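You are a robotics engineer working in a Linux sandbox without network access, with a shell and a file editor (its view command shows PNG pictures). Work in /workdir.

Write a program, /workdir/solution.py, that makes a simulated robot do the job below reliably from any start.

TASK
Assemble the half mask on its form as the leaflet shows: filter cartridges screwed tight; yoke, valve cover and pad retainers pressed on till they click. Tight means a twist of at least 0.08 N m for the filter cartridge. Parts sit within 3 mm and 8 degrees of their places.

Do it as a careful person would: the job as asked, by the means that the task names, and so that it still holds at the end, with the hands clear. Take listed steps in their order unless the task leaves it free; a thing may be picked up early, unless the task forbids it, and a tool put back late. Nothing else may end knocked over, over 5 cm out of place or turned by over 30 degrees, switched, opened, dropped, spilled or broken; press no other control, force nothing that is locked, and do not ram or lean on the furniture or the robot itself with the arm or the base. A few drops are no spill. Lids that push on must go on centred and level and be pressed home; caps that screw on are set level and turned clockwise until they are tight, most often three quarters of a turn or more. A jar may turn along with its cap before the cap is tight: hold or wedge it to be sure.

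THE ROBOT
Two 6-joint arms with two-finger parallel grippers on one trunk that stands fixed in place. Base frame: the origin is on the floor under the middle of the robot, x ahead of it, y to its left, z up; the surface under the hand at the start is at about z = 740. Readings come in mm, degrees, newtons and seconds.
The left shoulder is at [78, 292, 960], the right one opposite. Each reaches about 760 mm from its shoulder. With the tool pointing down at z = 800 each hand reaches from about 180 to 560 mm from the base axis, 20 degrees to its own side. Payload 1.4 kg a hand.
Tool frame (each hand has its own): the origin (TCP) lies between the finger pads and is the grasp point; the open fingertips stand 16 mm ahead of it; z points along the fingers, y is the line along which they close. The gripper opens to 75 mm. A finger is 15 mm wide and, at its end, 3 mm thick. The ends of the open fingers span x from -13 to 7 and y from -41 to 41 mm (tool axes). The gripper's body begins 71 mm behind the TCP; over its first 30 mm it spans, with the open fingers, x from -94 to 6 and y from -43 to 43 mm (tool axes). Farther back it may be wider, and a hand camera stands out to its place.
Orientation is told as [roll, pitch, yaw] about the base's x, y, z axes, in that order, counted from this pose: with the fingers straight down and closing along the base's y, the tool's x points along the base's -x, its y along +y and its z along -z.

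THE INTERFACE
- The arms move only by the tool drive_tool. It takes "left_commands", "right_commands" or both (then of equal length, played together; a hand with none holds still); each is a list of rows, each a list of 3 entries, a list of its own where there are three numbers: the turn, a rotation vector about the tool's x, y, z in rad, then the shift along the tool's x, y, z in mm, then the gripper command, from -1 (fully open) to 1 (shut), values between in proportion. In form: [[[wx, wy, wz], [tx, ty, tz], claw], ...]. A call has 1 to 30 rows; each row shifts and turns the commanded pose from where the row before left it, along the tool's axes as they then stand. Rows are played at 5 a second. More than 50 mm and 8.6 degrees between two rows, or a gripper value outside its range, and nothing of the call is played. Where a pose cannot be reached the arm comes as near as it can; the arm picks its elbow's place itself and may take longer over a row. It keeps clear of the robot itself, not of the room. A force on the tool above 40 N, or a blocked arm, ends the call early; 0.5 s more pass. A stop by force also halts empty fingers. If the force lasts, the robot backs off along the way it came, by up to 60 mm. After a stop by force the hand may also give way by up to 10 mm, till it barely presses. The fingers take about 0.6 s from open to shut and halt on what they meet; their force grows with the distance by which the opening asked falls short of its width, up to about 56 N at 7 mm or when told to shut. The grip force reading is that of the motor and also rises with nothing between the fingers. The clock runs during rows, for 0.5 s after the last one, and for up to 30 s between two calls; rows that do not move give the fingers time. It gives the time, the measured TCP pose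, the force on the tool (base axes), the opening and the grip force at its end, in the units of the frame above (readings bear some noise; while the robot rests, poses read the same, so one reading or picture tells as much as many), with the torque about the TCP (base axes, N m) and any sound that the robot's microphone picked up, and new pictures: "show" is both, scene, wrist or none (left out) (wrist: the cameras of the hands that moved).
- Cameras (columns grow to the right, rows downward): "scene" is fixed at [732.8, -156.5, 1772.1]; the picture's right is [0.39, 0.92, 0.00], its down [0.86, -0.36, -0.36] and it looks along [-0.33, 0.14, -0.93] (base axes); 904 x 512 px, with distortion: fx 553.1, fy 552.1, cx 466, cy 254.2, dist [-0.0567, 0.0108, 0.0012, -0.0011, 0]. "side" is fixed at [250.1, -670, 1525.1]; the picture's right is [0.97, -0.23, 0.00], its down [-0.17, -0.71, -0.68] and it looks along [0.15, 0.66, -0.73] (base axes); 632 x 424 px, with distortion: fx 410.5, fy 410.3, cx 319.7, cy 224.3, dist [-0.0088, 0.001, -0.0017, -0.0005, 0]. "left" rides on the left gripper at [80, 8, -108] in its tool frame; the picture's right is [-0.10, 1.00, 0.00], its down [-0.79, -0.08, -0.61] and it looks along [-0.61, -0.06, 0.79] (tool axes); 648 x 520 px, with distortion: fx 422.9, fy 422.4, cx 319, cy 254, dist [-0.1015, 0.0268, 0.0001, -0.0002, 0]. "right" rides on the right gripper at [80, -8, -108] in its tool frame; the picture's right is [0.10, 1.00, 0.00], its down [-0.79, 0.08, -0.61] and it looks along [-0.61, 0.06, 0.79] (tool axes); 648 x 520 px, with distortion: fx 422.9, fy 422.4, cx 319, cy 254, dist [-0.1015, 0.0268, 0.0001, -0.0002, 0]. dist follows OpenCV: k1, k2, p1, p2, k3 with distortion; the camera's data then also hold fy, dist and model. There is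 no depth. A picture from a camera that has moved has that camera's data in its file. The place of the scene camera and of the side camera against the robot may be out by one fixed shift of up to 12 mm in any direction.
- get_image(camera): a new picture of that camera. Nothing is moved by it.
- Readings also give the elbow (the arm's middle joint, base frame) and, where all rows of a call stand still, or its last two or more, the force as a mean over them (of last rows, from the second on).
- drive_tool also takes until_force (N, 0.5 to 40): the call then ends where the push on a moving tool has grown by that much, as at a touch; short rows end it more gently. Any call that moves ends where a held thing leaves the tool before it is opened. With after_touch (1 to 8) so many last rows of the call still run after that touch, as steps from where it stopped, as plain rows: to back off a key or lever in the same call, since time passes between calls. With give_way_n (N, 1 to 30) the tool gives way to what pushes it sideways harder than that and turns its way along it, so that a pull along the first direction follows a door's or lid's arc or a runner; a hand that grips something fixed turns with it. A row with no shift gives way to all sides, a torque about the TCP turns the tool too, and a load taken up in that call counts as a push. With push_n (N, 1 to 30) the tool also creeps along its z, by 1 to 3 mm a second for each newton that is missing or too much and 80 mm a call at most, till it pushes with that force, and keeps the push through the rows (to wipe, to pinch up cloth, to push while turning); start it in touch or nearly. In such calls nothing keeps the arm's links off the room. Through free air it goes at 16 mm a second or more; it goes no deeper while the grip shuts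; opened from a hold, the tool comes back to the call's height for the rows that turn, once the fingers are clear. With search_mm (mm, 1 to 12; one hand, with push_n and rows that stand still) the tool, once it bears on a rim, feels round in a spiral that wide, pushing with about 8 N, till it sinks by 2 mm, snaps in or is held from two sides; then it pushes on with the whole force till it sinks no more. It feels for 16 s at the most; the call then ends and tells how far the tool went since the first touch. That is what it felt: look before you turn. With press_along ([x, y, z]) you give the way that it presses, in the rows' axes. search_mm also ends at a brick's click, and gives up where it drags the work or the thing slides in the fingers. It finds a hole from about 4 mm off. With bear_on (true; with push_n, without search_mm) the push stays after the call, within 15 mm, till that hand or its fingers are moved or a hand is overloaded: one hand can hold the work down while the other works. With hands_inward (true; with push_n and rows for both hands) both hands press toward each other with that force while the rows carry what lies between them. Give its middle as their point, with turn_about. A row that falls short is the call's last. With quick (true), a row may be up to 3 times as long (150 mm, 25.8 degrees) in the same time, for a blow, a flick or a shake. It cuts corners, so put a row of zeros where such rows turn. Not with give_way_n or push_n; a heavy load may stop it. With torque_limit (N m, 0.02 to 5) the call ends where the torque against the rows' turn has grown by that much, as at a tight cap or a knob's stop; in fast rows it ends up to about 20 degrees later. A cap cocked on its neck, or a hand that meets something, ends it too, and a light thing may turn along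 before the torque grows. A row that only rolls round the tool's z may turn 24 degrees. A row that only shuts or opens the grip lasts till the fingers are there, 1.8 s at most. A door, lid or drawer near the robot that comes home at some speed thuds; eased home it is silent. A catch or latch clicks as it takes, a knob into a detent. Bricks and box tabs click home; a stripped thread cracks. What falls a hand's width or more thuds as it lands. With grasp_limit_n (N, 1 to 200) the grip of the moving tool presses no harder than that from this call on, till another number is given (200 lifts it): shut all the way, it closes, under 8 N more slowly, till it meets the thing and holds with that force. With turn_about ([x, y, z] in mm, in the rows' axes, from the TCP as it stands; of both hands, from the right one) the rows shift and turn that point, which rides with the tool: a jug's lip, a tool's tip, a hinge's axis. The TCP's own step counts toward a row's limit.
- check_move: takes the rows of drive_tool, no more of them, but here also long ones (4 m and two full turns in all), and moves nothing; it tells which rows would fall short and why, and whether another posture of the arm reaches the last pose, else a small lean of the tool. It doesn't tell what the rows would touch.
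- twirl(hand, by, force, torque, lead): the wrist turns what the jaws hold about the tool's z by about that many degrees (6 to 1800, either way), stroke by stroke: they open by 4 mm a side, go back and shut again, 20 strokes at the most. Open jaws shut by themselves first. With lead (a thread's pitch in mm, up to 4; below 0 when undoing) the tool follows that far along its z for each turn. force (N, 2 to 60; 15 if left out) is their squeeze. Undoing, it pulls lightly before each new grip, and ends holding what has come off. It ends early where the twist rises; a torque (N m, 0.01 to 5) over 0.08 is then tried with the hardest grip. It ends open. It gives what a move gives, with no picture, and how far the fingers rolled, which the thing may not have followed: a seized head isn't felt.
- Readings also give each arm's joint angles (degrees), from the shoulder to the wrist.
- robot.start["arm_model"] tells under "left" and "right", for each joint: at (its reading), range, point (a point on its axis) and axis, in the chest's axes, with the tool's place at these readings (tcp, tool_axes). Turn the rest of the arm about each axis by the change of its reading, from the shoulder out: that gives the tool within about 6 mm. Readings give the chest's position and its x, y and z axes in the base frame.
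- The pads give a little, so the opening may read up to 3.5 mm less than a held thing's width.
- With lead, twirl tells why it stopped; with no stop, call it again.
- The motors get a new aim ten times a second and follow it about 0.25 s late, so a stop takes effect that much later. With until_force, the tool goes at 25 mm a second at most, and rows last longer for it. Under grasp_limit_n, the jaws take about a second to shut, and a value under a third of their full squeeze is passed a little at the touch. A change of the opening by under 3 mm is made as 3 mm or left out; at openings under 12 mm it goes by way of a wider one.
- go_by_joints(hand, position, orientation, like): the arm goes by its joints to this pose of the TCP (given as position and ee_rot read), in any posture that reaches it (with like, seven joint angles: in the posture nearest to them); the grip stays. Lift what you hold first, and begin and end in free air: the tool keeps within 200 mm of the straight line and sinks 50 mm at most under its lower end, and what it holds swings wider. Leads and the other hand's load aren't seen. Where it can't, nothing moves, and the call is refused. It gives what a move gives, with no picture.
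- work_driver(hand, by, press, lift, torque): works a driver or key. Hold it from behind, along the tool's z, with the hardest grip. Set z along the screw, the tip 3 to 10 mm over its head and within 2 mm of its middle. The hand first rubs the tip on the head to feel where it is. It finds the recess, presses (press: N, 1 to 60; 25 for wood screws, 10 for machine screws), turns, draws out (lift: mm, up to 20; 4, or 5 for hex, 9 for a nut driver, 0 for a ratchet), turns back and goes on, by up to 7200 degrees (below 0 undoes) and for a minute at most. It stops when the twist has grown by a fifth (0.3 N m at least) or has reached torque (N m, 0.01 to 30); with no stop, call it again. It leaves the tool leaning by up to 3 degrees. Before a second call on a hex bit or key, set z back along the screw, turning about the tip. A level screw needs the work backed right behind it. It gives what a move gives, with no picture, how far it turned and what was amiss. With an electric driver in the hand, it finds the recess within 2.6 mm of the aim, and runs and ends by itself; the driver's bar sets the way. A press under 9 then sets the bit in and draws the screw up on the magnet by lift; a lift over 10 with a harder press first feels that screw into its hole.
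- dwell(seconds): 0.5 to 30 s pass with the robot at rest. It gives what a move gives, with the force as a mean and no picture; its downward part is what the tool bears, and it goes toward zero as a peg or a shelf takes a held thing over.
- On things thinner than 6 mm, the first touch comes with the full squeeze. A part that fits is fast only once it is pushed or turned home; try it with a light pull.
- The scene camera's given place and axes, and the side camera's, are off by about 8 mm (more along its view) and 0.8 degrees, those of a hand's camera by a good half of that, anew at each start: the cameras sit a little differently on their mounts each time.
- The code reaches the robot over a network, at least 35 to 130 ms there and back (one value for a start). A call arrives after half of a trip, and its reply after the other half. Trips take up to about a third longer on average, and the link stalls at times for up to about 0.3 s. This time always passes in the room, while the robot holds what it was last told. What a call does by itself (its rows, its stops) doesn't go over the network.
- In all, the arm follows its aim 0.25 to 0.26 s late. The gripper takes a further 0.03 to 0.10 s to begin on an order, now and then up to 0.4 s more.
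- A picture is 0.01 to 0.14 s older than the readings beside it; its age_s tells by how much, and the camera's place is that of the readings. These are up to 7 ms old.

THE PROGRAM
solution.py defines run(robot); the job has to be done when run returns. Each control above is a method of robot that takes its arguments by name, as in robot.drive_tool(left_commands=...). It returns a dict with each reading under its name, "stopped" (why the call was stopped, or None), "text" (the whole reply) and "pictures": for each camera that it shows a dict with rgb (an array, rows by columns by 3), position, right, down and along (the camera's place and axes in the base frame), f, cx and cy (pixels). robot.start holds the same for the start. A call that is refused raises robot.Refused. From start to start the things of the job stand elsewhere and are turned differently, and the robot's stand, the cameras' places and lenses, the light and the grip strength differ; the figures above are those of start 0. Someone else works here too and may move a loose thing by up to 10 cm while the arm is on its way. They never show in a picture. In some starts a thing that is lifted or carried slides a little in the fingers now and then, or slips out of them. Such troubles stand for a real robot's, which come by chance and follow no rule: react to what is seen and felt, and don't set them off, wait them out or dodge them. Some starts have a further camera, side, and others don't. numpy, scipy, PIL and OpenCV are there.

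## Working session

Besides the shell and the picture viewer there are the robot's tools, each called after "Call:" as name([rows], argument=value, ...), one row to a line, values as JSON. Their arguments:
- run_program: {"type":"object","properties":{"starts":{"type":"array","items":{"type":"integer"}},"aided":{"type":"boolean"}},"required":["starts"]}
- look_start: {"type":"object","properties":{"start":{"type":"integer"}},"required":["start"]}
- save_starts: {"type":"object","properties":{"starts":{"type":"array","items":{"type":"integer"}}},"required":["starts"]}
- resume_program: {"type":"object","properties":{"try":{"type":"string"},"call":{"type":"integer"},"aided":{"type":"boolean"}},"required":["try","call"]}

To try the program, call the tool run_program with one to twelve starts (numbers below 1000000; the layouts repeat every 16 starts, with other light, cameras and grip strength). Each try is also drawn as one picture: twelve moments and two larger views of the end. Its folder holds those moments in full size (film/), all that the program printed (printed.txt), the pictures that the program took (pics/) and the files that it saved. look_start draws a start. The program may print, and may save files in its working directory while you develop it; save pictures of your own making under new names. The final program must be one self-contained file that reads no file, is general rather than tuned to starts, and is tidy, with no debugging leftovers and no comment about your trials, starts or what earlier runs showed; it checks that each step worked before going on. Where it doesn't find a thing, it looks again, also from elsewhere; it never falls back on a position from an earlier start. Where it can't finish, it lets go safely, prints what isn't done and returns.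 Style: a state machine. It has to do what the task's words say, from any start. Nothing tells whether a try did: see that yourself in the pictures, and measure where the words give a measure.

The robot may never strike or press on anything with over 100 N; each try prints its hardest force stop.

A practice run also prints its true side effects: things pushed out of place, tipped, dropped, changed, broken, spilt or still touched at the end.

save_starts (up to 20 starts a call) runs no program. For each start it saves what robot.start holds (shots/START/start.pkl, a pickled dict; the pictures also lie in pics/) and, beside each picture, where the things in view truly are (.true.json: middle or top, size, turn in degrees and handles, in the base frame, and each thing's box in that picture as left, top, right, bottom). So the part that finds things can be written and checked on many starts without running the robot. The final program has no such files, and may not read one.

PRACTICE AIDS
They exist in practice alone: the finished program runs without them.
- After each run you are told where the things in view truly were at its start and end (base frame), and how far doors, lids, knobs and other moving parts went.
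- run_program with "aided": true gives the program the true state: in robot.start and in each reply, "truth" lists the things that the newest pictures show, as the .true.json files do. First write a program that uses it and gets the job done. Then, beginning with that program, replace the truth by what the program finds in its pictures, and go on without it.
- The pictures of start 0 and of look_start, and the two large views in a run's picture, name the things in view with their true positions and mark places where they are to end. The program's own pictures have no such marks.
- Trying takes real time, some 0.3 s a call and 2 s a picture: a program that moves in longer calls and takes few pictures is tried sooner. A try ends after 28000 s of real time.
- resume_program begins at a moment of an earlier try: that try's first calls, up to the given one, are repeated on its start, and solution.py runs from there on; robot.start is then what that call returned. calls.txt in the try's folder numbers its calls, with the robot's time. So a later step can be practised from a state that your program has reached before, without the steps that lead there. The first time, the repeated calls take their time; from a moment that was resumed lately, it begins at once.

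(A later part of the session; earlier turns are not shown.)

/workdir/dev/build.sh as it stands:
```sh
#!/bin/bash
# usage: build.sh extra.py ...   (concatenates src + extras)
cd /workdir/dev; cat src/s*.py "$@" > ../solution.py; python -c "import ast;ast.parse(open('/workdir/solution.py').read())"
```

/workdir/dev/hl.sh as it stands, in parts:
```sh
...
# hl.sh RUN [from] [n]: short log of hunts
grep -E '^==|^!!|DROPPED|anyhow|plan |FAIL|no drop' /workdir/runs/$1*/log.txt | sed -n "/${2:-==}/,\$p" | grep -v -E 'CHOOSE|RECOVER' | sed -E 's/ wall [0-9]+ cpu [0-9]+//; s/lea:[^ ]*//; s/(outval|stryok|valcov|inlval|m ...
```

```bash
cd /workdir/dev
./build.sh dbg.py
```

```text
(no output)
```

Call:
run_program(starts=[253,254,255,257,260,263,265,271,276,279,287,292], aided=true)

```text
start 253: the program ran to its end; ended at 1273 s after 822 calls; force stops 0; side effects: none; picture: runs/079_start253/film.png
truly, at the start (base frame, mm): mask facepiece middle [603.0, 138.0, 773.0], turned 111.0 degrees; inlet valve middle [397.0, 166.0, 748.0], turned -103.0 degrees; inlet valve middle [299.0, 114.0, 748.0], turned 46.0 degrees; outlet valve middle [570.0, 252.0, 748.0], turned 147.0 degrees; dust pad middle [366.0, -353.0, 745.0], turned -71.0 degrees; dust pad middle [470.0, -385.0, 745.0], turned 20.0 degrees; valve cover middle [501.0, 351.0, 752.0], turned -121.0 degrees; strap yoke middle [463.0, 45.0, 746.0], turned -118.0 degrees; filter cartridge middle [465.0, -238.0, 758.0], turned -53.0 degrees; pad retainer middle [308.0, -182.0, 747.0], turned 152.0 degrees; filter cartridge middle [375.0, -34.0, 758.0], turned 165.0 degrees; pad retainer middle [624.0, -316.0, 747.0], turned 80.0 degrees; yellow wedge middle [493.0, -659.0, 753.0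], turned 180.0 degrees
truly, at the end (base frame, mm): mask facepiece middle [554.0, -70.0, 783.0], turned -89.0 degrees; inlet valve middle [557.0, -110.0, 820.0], turned -143.0 degrees; inlet valve middle [555.0, -31.0, 820.0], turned 15.0 degrees; outlet valve middle [514.0, -71.0, 820.0], turned 113.0 degrees; dust pad middle [556.0, -110.0, 844.0], turned -46.0 degrees; dust pad middle [555.0, -30.0, 844.0], turned 61.0 degrees; valve cover middle [514.0, -71.0, 821.0], turned -166.0 degrees; strap yoke middle [595.0, -70.0, 808.0], turned -89.0 degrees; filter cartridge middle [556.0, -110.0, 826.0], turned 122.0 degrees; pad retainer middle [556.0, -110.0, 845.0], turned 137.0 degrees; filter cartridge middle [555.0, -30.0, 826.0], turned -26.0 degrees; pad retainer middle [555.0, -30.0, 845.0], turned 95.0 degrees; yellow wedge middle [493.0, -659.0, 753.0], turned 180.0 degrees

start 254: the program ran to its end; ended at 1345 s after 812 calls; force stops 0; side effects: none; picture: runs/079_start254/film.png
truly, at the start (base frame, mm): mask facepiece middle [381.0, 169.0, 773.0], turned -22.0 degrees; inlet valve middle [516.0, 225.0, 748.0], turned -171.0 degrees; inlet valve middle [560.0, -41.0, 748.0], turned -68.0 degrees; outlet valve middle [695.0, 475.0, 748.0], turned 32.0 degrees; dust pad middle [495.0, -74.0, 745.0], turned 173.0 degrees; dust pad middle [244.0, -157.0, 745.0], turned -17.0 degrees; valve cover middle [544.0, 394.0, 752.0], turned 111.0 degrees; strap yoke middle [533.0, 314.0, 746.0], turned -23.0 degrees; filter cartridge middle [474.0, -226.0, 758.0], turned -111.0 degrees; pad retainer middle [335.0, -117.0, 747.0], turned 58.0 degrees; filter cartridge middle [741.0, -185.0, 758.0], turned -122.0 degrees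; pad retainer middle [336.0, -309.0, 747.0], turned -28.0 degrees; yellow wedge middle [493.0, -509.0, 753.0], turned 180.0 degrees; red wedge middle [475.0, -622.0, 753.0], turned -3.0 degrees; red wedge middle [590.0, -509.0, 753.0], turned 0.0 degrees; purple wedge middle [608.0, -623.0, 753.0], turned 177.0 degrees
truly, at the end (base frame, mm): mask facepiece middle [554.0, 80.0, 783.0], turned -91.0 degrees; inlet valve middle [557.0, 119.0, 820.0], turned 179.0 degrees; inlet valve middle [555.0, 39.0, 820.0], turned -60.0 degrees; outlet valve middle [514.0, 80.0, 820.0], turned 13.0 degrees; dust pad middle [557.0, 120.0, 844.0], turned -166.0 degrees; dust pad middle [557.0, 39.0, 844.0], turned 108.0 degrees; valve cover middle [514.0, 81.0, 821.0], turned 75.0 degrees; strap yoke middle [595.0, 79.0, 808.0], turned -92.0 degrees; filter cartridge middle [557.0, 120.0, 826.0], turned 148.0 degrees; pad retainer middle [557.0, 120.0, 845.0], turned 88.0 degrees; filter cartridge middle [556.0, 40.0, 826.0], turned 85.0 degrees; pad retainer middle [556.0, 40.0, 845.0], turned -68.0 degrees; yellow wedge middle [493.0, -509.0, 753.0], turned 180.0 degrees; red wedge middle [475.0, -622.0, 753.0], turned -3.0 degrees; red wedge middle [590.0, -509.0, 753.0], turned 0.0 degrees

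start 255: the program ran to its end; ended at 1415 s after 896 calls; force stops 0; side effects: none; picture: runs/079_start255/film.png
truly, at the start (base frame, mm): mask facepiece middle [318.0, -46.0, 773.0], turned 35.0 degrees; inlet valve middle [733.0, 323.0, 748.0], turned -65.0 degrees; inlet valve middle [470.0, 241.0, 748.0], turned 160.0 degrees; outlet valve middle [496.0, 116.0, 748.0], turned -102.0 degrees; dust pad middle [503.0, -476.0, 745.0], turned -107.0 degrees; dust pad middle [619.0, -178.0, 745.0], turned -67.0 degrees; valve cover middle [678.0, 16.0, 752.0], turned 29.0 degrees; strap yoke middle [370.0, 209.0, 746.0], turned 169.0 degrees; filter cartridge middle [744.0, -292.0, 758.0], turned -34.0 degrees; pad retainer middle [479.0, -184.0, 747.0], turned -32.0 degrees; filter cartridge middle [379.0, -254.0, 758.0], turned -136.0 degrees; pad retainer middle [415.0, -356.0, 747.0], turned -65.0 degrees
truly, at the end (base frame, mm): mask facepiece middle [554.0, -20.0, 783.0], turned -91.0 degrees; inlet valve middle [556.0, -60.0, 820.0], turned -124.0 degrees; outlet valve middle [515.0, -19.0, 820.0], turned -118.0 degrees; dust pad middle [558.0, 20.0, 844.0], turned -46.0 degrees; dust pad middle [556.0, -59.0, 844.0], turned -51.0 degrees; valve cover middle [514.0, -20.0, 821.0], turned 24.0 degrees; strap yoke middle [595.0, -21.0, 808.0], turned 89.0 degrees; filter cartridge middle [556.0, -60.0, 826.0], turned 156.0 degrees; pad retainer middle [557.0, 20.0, 845.0], turned -21.0 degrees; filter cartridge middle [557.0, 20.0, 826.0], turned 70.0 degrees; pad retainer middle [556.0, -60.0, 845.0], turned -25.0 degrees; yellow wedge middle [493.0, -609.0, 753.0], turned 180.0 degrees
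FETCH: the dust pad slipped out of the fingers

start 257: the program ran to its end; ended at 1335 s after 863 calls; force stops 0; side effects: none; picture: runs/079_start257/film.png
truly, at the start (base frame, mm): mask facepiece middle [506.0, 289.0, 773.0], turned -43.0 degrees; inlet valve middle [543.0, 38.0, 748.0], turned -155.0 degrees; inlet valve middle [643.0, -25.0, 748.0], turned -124.0 degrees; outlet valve middle [573.0, 127.0, 748.0], turned -45.0 degrees; dust pad middle [560.0, -311.0, 745.0], turned -152.0 degrees; dust pad middle [270.0, -260.0, 745.0], turned -14.0 degrees; valve cover middle [272.0, 78.0, 752.0], turned -111.0 degrees; strap yoke middle [624.0, 222.0, 746.0], turned -95.0 degrees; filter cartridge middle [457.0, -241.0, 758.0], turned -162.0 degrees; pad retainer middle [462.0, -346.0, 747.0], turned 83.0 degrees; filter cartridge middle [359.0, -166.0, 758.0], turned -68.0 degrees; pad retainer middle [465.0, -464.0, 747.0], turned -10.0 degrees
truly, at the end (base frame, mm): mask facepiece middle [554.0, -120.0, 783.0], turned -91.0 degrees; inlet valve middle [556.0, -160.0, 820.0], turned 179.0 degrees; inlet valve middle [558.0, -80.0, 820.0], turned -106.0 degrees; outlet valve middle [515.0, -119.0, 820.0], turned -67.0 degrees; dust pad middle [557.0, -81.0, 844.0], turned -129.0 degrees; dust pad middle [555.0, -161.0, 845.0], turned 80.0 degrees; valve cover middle [514.0, -119.0, 821.0], turned -151.0 degrees; strap yoke middle [595.0, -121.0, 808.0], turned -91.0 degrees; filter cartridge middle [557.0, -80.0, 826.0], turned 12.0 degrees; pad retainer middle [555.0, -160.0, 845.0], turned 98.0 degrees; filter cartridge middle [555.0, -160.0, 826.0], turned 91.0 degrees; pad retainer middle [557.0, -80.0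, 845.0], turned 31.0 degrees

start 260: the program ran to its end; ended at 1302 s after 789 calls; force stops 0; side effects: none; picture: runs/079_start260/film.png
truly, at the start (base frame, mm): mask facepiece middle [514.0, 200.0, 773.0], turned 164.0 degrees; inlet valve middle [670.0, 222.0, 748.0], turned -19.0 degrees; inlet valve middle [364.0, 174.0, 748.0], turned -176.0 degrees; outlet valve middle [526.0, 342.0, 748.0], turned 57.0 degrees; dust pad middle [352.0, 17.0, 745.0], turned -83.0 degrees; dust pad middle [501.0, -179.0, 745.0], turned 177.0 degrees; valve cover middle [579.0, 382.0, 752.0], turned 178.0 degrees; strap yoke middle [757.0, 355.0, 746.0], turned -67.0 degrees; filter cartridge middle [432.0, 52.0, 758.0], turned -171.0 degrees; pad retainer middle [492.0, -420.0, 747.0], turned 139.0 degrees; filter cartridge middle [407.0, -175.0, 758.0], turned -44.0 degrees; pad retainer middle [774.0, -307.0, 747.0], turned 93.0 degrees
truly, at the end (base frame, mm): mask facepiece middle [554.0, -20.0, 783.0], turned -91.0 degrees; inlet valve middle [555.0, -60.0, 820.0], turned -52.0 degrees; inlet valve middle [557.0, 20.0, 820.0], turned 177.0 degrees; outlet valve middle [515.0, -19.0, 820.0], turned 14.0 degrees; dust pad middle [558.0, 19.0, 844.0], turned -63.0 degrees; dust pad middle [556.0, -59.0, 844.0], turned -166.0 degrees; valve cover middle [514.0, -19.0, 821.0], turned 131.0 degrees; strap yoke middle [595.0, -21.0, 808.0], turned -91.0 degrees; filter cartridge middle [555.0, -60.0, 826.0], turned 12.0 degrees; pad retainer middle [557.0, 20.0, 845.0], turned 169.0 degrees; filter cartridge middle [557.0, 20.0, 826.0], turned 144.0 degrees; pad retainer middle [555.0, -60.0, 845.0], turned 120.0 degrees; yellow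 wedge middle [493.0, -609.0, 753.0], turned 180.0 degrees

start 263: the program ran to its end; ended at 1246 s after 751 calls; force stops 0; side effects: none; picture: runs/079_start263/film.png
truly, at the start (base frame, mm): mask facepiece middle [614.0, 17.0, 773.0], turned 180.0 degrees; inlet valve middle [453.0, 62.0, 748.0], turned -72.0 degrees; inlet valve middle [404.0, -163.0, 748.0], turned -98.0 degrees; outlet valve middle [460.0, 116.0, 748.0], turned -98.0 degrees; dust pad middle [378.0, -573.0, 745.0], turned 83.0 degrees; dust pad middle [476.0, -323.0, 745.0], turned 143.0 degrees; valve cover middle [387.0, 79.0, 752.0], turned -154.0 degrees; strap yoke middle [710.0, 213.0, 746.0], turned 143.0 degrees; filter cartridge middle [431.0, -15.0, 758.0], turned -99.0 degrees; pad retainer middle [395.0, -411.0, 747.0], turned 106.0 degrees; filter cartridge middle [388.0, -266.0, 758.0], turned 74.0 degrees; pad retainer middle [653.0, -435.0, 747.0], turned 107.0 degrees
truly, at the end (base frame, mm): mask facepiece middle [554.0, -170.0, 783.0], turned -91.0 degrees; inlet valve middle [557.0, -131.0, 820.0], turned -101.0 degrees; outlet valve middle [514.0, -170.0, 820.0], turned -129.0 degrees; dust pad middle [557.0, -131.0, 844.0], turned 145.0 degrees; dust pad middle [555.0, -209.0, 844.0], turned 158.0 degrees; valve cover middle [514.0, -169.0, 821.0], turned 169.0 degrees; strap yoke middle [595.0, -171.0, 808.0], turned 88.0 degrees; filter cartridge middle [557.0, -130.0, 826.0], turned 59.0 degrees; pad retainer middle [557.0, -130.0, 845.0], turned 146.0 degrees; filter cartridge middle [555.0, -210.0, 826.0], turned -103.0 degrees; pad retainer middle [555.0, -210.0, 845.0], turned 137.0 degrees
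OFFER: the dust pad slipped out of the fingers

start 265: the program ran to its end; ended at 1322 s after 832 calls; force stops 0; side effects: none; picture: runs/079_start265/film.png
truly, at the start (base frame, mm): mask facepiece middle [576.0, 127.0, 773.0], turned -68.0 degrees; inlet valve middle [415.0, 144.0, 748.0], turned -125.0 degrees; inlet valve middle [480.0, 15.0, 748.0], turned -25.0 degrees; outlet valve middle [540.0, 243.0, 748.0], turned -43.0 degrees; dust pad middle [637.0, -426.0, 745.0], turned -122.0 degrees; dust pad middle [410.0, -184.0, 745.0], turned -63.0 degrees; valve cover middle [451.0, 266.0, 752.0], turned 53.0 degrees; strap yoke middle [569.0, 324.0, 746.0], turned 25.0 degrees; filter cartridge middle [345.0, -32.0, 758.0], turned 30.0 degrees; pad retainer middle [612.0, -332.0, 747.0], turned -14.0 degrees; filter cartridge middle [461.0, -284.0, 758.0], turned 167.0 degrees; pad retainer middle [501.0, -478.0, 747.0], turned 121.0 degrees; yellow wedge middle [493.0, -709.0, 753.0], turned 180.0 degrees
truly, at the end (base frame, mm): mask facepiece middle [554.0, -120.0, 783.0], turned -91.0 degrees; inlet valve middle [555.0, -160.0, 820.0], turned -160.0 degrees; inlet valve middle [556.0, -81.0, 820.0], turned -38.0 degrees; outlet valve middle [515.0, -120.0, 820.0], turned -78.0 degrees; dust pad middle [555.0, -160.0, 844.0], turned -87.0 degrees; dust pad middle [557.0, -81.0, 844.0], turned -64.0 degrees; valve cover middle [514.0, -119.0, 821.0], turned 18.0 degrees; strap yoke middle [595.0, -121.0, 808.0], turned -91.0 degrees; filter cartridge middle [555.0, -160.0, 826.0], turned 174.0 degrees; pad retainer middle [555.0, -160.0, 845.0], turned 1.0 degrees; filter cartridge middle [557.0, -80.0, 826.0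], turned 7.0 degrees; pad retainer middle [557.0, -80.0, 845.0], turned 159.0 degrees
OFFER: the dust pad does not go on
FETCH: the retainer is not where it was

start 271: the program ran to its end; ended at 1328 s after 815 calls; force stops 0; side effects: none; picture: runs/079_start271/film.png
truly, at the start (base frame, mm): mask facepiece middle [318.0, -46.0, 773.0], turned 35.0 degrees; inlet valve middle [733.0, 323.0, 748.0], turned -65.0 degrees; inlet valve middle [470.0, 241.0, 748.0], turned 160.0 degrees; outlet valve middle [496.0, 116.0, 748.0], turned -102.0 degrees; dust pad middle [503.0, -476.0, 745.0], turned -107.0 degrees; dust pad middle [619.0, -178.0, 745.0], turned -67.0 degrees; valve cover middle [678.0, 16.0, 752.0], turned 29.0 degrees; strap yoke middle [370.0, 209.0, 746.0], turned 169.0 degrees; filter cartridge middle [744.0, -292.0, 758.0], turned -34.0 degrees; pad retainer middle [479.0, -184.0, 747.0], turned -32.0 degrees; filter cartridge middle [379.0, -254.0, 758.0], turned -136.0 degrees; pad retainer middle [415.0, -356.0, 747.0], turned -65.0 degrees
truly, at the end (base frame, mm): mask facepiece middle [554.0, -20.0, 783.0], turned -89.0 degrees; inlet valve middle [557.0, -59.0, 820.0], turned -123.0 degrees; inlet valve middle [556.0, 19.0, 820.0], turned 140.0 degrees; outlet valve middle [514.0, -22.0, 820.0], turned -113.0 degrees; dust pad middle [556.0, 21.0, 844.0], turned -46.0 degrees; dust pad middle [557.0, -59.0, 844.0], turned -74.0 degrees; valve cover middle [514.0, -21.0, 821.0], turned 29.0 degrees; strap yoke middle [595.0, -19.0, 808.0], turned 91.0 degrees; filter cartridge middle [557.0, -60.0, 826.0], turned 152.0 degrees; pad retainer middle [555.0, 20.0, 845.0], turned -17.0 degrees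; filter cartridge middle [555.0, 20.0, 826.0], turned 73.0 degrees; pad retainer middle [557.0, -60.0, 845.0], turned -29.0 degrees; yellow wedge middle [493.0, -609.0, 753.0], turned 180.0 degrees
FETCH: the dust pad is not where it was

start 276: the program ran to its end; ended at 1565 s after 940 calls; force stops 0; side effects: none; picture: runs/079_start276/film.png
truly, at the start (base frame, mm): mask facepiece middle [514.0, 200.0, 773.0], turned 164.0 degrees; inlet valve middle [670.0, 222.0, 748.0], turned -19.0 degrees; inlet valve middle [364.0, 174.0, 748.0], turned -176.0 degrees; outlet valve middle [526.0, 342.0, 748.0], turned 57.0 degrees; dust pad middle [352.0, 17.0, 745.0], turned -83.0 degrees; dust pad middle [501.0, -179.0, 745.0], turned 177.0 degrees; valve cover middle [579.0, 382.0, 752.0], turned 178.0 degrees; strap yoke middle [757.0, 355.0, 746.0], turned -67.0 degrees; filter cartridge middle [432.0, 52.0, 758.0], turned -171.0 degrees; pad retainer middle [492.0, -420.0, 747.0], turned 139.0 degrees; filter cartridge middle [407.0, -175.0, 758.0], turned -44.0 degrees; pad retainer middle [774.0, -307.0, 747.0], turned 93.0 degrees
truly, at the end (base frame, mm): mask facepiece middle [555.0, -20.0, 783.0], turned -90.0 degrees; inlet valve middle [557.0, -59.0, 820.0], turned -69.0 degrees; inlet valve middle [557.0, 20.0, 820.0], turned 164.0 degrees; outlet valve middle [515.0, -20.0, 820.0], turned 37.0 degrees; dust pad middle [557.0, 20.0, 844.0], turned -61.0 degrees; dust pad middle [557.0, -60.0, 844.0], turned -167.0 degrees; valve cover middle [515.0, -20.0, 821.0], turned 133.0 degrees; strap yoke middle [596.0, -20.0, 808.0], turned -90.0 degrees; filter cartridge middle [557.0, -60.0, 826.0], turned 13.0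 degrees; pad retainer middle [557.0, 20.0, 845.0], turned -176.0 degrees; filter cartridge middle [557.0, 20.0, 826.0], turned 150.0 degrees; pad retainer middle [557.0, -60.0, 845.0], turned 118.0 degrees; yellow wedge middle [493.0, -609.0, 753.0], turned 180.0 degrees
FETCH: the outlet valve is not where it was
OFFER: a pose is out of reach

start 279: the program ran to its end; ended at 1127 s after 711 calls; force stops 0; side effects: none; picture: runs/079_start279/film.png
truly, at the start (base frame, mm): mask facepiece middle [614.0, 17.0, 773.0], turned 180.0 degrees; inlet valve middle [453.0, 62.0, 748.0], turned -72.0 degrees; inlet valve middle [404.0, -163.0, 748.0], turned -98.0 degrees; outlet valve middle [460.0, 116.0, 748.0], turned -98.0 degrees; dust pad middle [378.0, -573.0, 745.0], turned 83.0 degrees; dust pad middle [476.0, -323.0, 745.0], turned 143.0 degrees; valve cover middle [387.0, 79.0, 752.0], turned -154.0 degrees; strap yoke middle [710.0, 213.0, 746.0], turned 143.0 degrees; filter cartridge middle [431.0, -15.0, 758.0], turned -99.0 degrees; pad retainer middle [395.0, -411.0, 747.0], turned 106.0 degrees; filter cartridge middle [388.0, -266.0, 758.0], turned 74.0 degrees; pad retainer middle [653.0, -435.0, 747.0], turned 107.0 degrees
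truly, at the end (base frame, mm): mask facepiece middle [554.0, -170.0, 783.0], turned -89.0 degrees; inlet valve middle [557.0, -210.0, 820.0], turned -109.0 degrees; inlet valve middle [555.0, -130.0, 820.0], turned -94.0 degrees; outlet valve middle [515.0, -171.0, 820.0], turned -127.0 degrees; dust pad middle [556.0, -131.0, 844.0], turned 138.0 degrees; dust pad middle [557.0, -210.0, 844.0], turned 159.0 degrees; valve cover middle [514.0, -171.0, 821.0], turned 171.0 degrees; strap yoke middle [595.0, -170.0, 808.0], turned 92.0 degrees; filter cartridge middle [556.0, -130.0, 826.0], turned 61.0 degrees; pad retainer middle [556.0, -130.0, 845.0], turned 137.0 degrees; filter cartridge middle [557.0, -210.0, 826.0], turned -102.0 degrees; pad retainer middle [557.0, -210.0, 845.0], turned 133.0 degrees

start 287: the program ran to its end; ended at 1441 s after 911 calls; force stops 0; side effects: none; picture: runs/079_start287/film.png
truly, at the start (base frame, mm): mask facepiece middle [318.0, -46.0, 773.0], turned 35.0 degrees; inlet valve middle [733.0, 323.0, 748.0], turned -65.0 degrees; inlet valve middle [470.0, 241.0, 748.0], turned 160.0 degrees; outlet valve middle [496.0, 116.0, 748.0], turned -102.0 degrees; dust pad middle [503.0, -476.0, 745.0], turned -107.0 degrees; dust pad middle [619.0, -178.0, 745.0], turned -67.0 degrees; valve cover middle [678.0, 16.0, 752.0], turned 29.0 degrees; strap yoke middle [370.0, 209.0, 746.0], turned 169.0 degrees; filter cartridge middle [744.0, -292.0, 758.0], turned -34.0 degrees; pad retainer middle [479.0, -184.0, 747.0], turned -32.0 degrees; filter cartridge middle [379.0, -254.0, 758.0], turned -136.0 degrees; pad retainer middle [415.0, -356.0, 747.0], turned -65.0 degrees
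truly, at the end (base frame, mm): mask facepiece middle [554.0, -20.0, 783.0], turned -91.0 degrees; inlet valve middle [556.0, -61.0, 820.0], turned -131.0 degrees; inlet valve middle [558.0, 19.0, 820.0], turned 138.0 degrees; outlet valve middle [514.0, -19.0, 820.0], turned -139.0 degrees; dust pad middle [558.0, 20.0, 844.0], turned -46.0 degrees; dust pad middle [555.0, -60.0, 844.0], turned -51.0 degrees; valve cover middle [514.0, -19.0, 821.0], turned 16.0 degrees; strap yoke middle [595.0, -21.0, 808.0], turned 89.0 degrees; filter cartridge middle [555.0, -60.0, 826.0], turned -170.0 degrees; pad retainer middle [557.0, 20.0, 845.0], turned -33.0 degrees; filter cartridge middle [557.0, 20.0, 826.0], turned 70.0 degrees; pad retainer middle [555.0, -60.0, 845.0], turned -35.0 degrees; yellow wedge middle [493.0, -609.0, 753.0], turned 180.0 degrees
FETCH: the outlet valve is not where it was

start 292: the program ran to its end; ended at 1419 s after 852 calls; force stops 0; side effects: none; picture: runs/079_start292/film.png
truly, at the start (base frame, mm): mask facepiece middle [514.0, 200.0, 773.0], turned 164.0 degrees; inlet valve middle [670.0, 222.0, 748.0], turned -19.0 degrees; inlet valve middle [364.0, 174.0, 748.0], turned -176.0 degrees; outlet valve middle [526.0, 342.0, 748.0], turned 57.0 degrees; dust pad middle [352.0, 17.0, 745.0], turned -83.0 degrees; dust pad middle [501.0, -179.0, 745.0], turned 177.0 degrees; valve cover middle [579.0, 382.0, 752.0], turned 178.0 degrees; strap yoke middle [757.0, 355.0, 746.0], turned -67.0 degrees; filter cartridge middle [432.0, 52.0, 758.0], turned -171.0 degrees; pad retainer middle [492.0, -420.0, 747.0], turned 139.0 degrees; filter cartridge middle [407.0, -175.0, 758.0], turned -44.0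 degrees; pad retainer middle [774.0, -307.0, 747.0], turned 93.0 degrees
truly, at the end (base frame, mm): mask facepiece middle [554.0, -20.0, 783.0], turned -91.0 degrees; inlet valve middle [556.0, -60.0, 820.0], turned -46.0 degrees; inlet valve middle [557.0, 20.0, 820.0], turned 168.0 degrees; outlet valve middle [515.0, -19.0, 820.0], turned 14.0 degrees; dust pad middle [558.0, 20.0, 844.0], turned -63.0 degrees; dust pad middle [556.0, -60.0, 844.0], turned -164.0 degrees; valve cover middle [514.0, -20.0, 821.0], turned 131.0 degrees; strap yoke middle [595.0, -21.0, 808.0], turned -90.0 degrees; filter cartridge middle [556.0, -60.0, 826.0], turned 2.0 degrees; pad retainer middle [557.0, 20.0, 845.0], turned 179.0 degrees; filter cartridge middle [557.0, 20.0, 826.0], turned 149.0 degrees; pad retainer middle [556.0, -60.0, 845.0], turned 123.0 degrees; yellow wedge middle [493.0, -609.0, 753.0], turned 180.0 degrees
```

```bash
cd /workdir/dev
for s in 255 263; do echo "start $s"; grep "^== " ../runs/079_start$s/log.txt | awk '{n=gsub(/inlval/,"inlval"); if (n==2) l=$0} END{print l}' | grep -o -E "^== c[0-9]+ t[0-9]+|(CHOOSE|FETCH|OFFER|INSPECT|PRESS|SCREW|FINISH|STAGE) [a-z]+|(inlval|filcar):[^ ]*" | tr '\n' ' '; echo; tail -1 ../runs/079_start$s/log.txt; done; grep -B7 -A1 "pose is out of reach" ../runs/079_start276/log.txt | sed -E 's/ wall [0-9]+ cpu [0-9]+//; s/\| masfac.*//' | cut -c1-150; echo; grep -B14 "does not go on" ../runs/079_start265/log.txt | grep -E "sight|settle|!!" | cut -c1-120
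```

```text
start 255
== c728 t1177 inlval:555,-61,820/-125/0 inlval:557,19,820/137/0 filcar:556,-61,826/155/0 filcar:557,19,826/70/0 
== end c896 t1415 wall 1379 done 12 troubles [0, 0, 0, 0, 0, 0, 0, 0, 0, 1, 0, 0]
start 263
== c576 t975 inlval:556,-211,820/-107/0 inlval:556,-131,820/-100/0 filcar:557,-131,826/60/0 filcar:556,-211,826/-102/0 
== end c751 t1246 wall 1283 done 12 troubles [0, 0, 0, 0, 0, 0, 0, 0, 2, 0, 0, 0]
      settle 1 [-0.3 -0.7  0.7]
    v131 see cartridge OK s 0.85 n 246 sur 0.5 at [551.1  11.1 808.8] 0.0 drift [0.6 0.4 0.7]
    v131 load dust pad OK s 0.88 n 87 sur 0.1 moved [-0.1 -0.   0. ] [ 0.1 -0.  -0.1] w 31.4
   sight [-1.23  1.15  8.37] [ 0.1  0.1 14.9]
    v132 see cartridge OK s 0.86 n 242 sur 0.7 at [551.1  11.1 808.8] 0.0 drift [0.2 0.7 1. ]
    v132 load dust pad OK s 0.86 n 87 sur 1.8 moved [-0.3  0.1 -0.2] [-0.  -3.5  0. ] w 31.4
   sight [-1.89  1.54  5.29] [-2.2 -3.  14.9]
!! OFFER: a pose is out of reach
== c706 t1178 RECOVER dust pad left 

   sight [-0.54 -2.06  9.41] [ 0.3 -0.  29.8]
      settle 1 [-0.3  0.3  1.5]
   sight [-1.91  0.71 10.53] [ 0.2  0.2 29.9]
      settle 1 [-0.6  0.2 -1.2]
   sight [-1.86 -0.04  7.77] [-0.  0. 30.]
   sight [-4.16 -0.87  4.41] [-0.2 -1.8 29.9]
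!! OFFER: the dust pad does not go on
```

```bash
cd /workdir/dev; diff -r src bak/src_078 && echo "src = src_078"; ./build.sh; cd ..; wc -l solution.py; grep -c -i -E "truth|pickle|DBG" solution.py; awk 'length>120' solution.py | wc -l
```

```text
src = src_078
2510 solution.py
0
0
```

```bash
cd /workdir; wc -l solution.py; cd dev; cp ../solution.py /tmp/sol_before.py; ./build.sh; cmp ../solution.py /tmp/sol_before.py && echo same; ls /workdir/runs | tail -5
```

```text
2510 solution.py
same
079_start271
079_start276
079_start279
079_start287
079_start292
```

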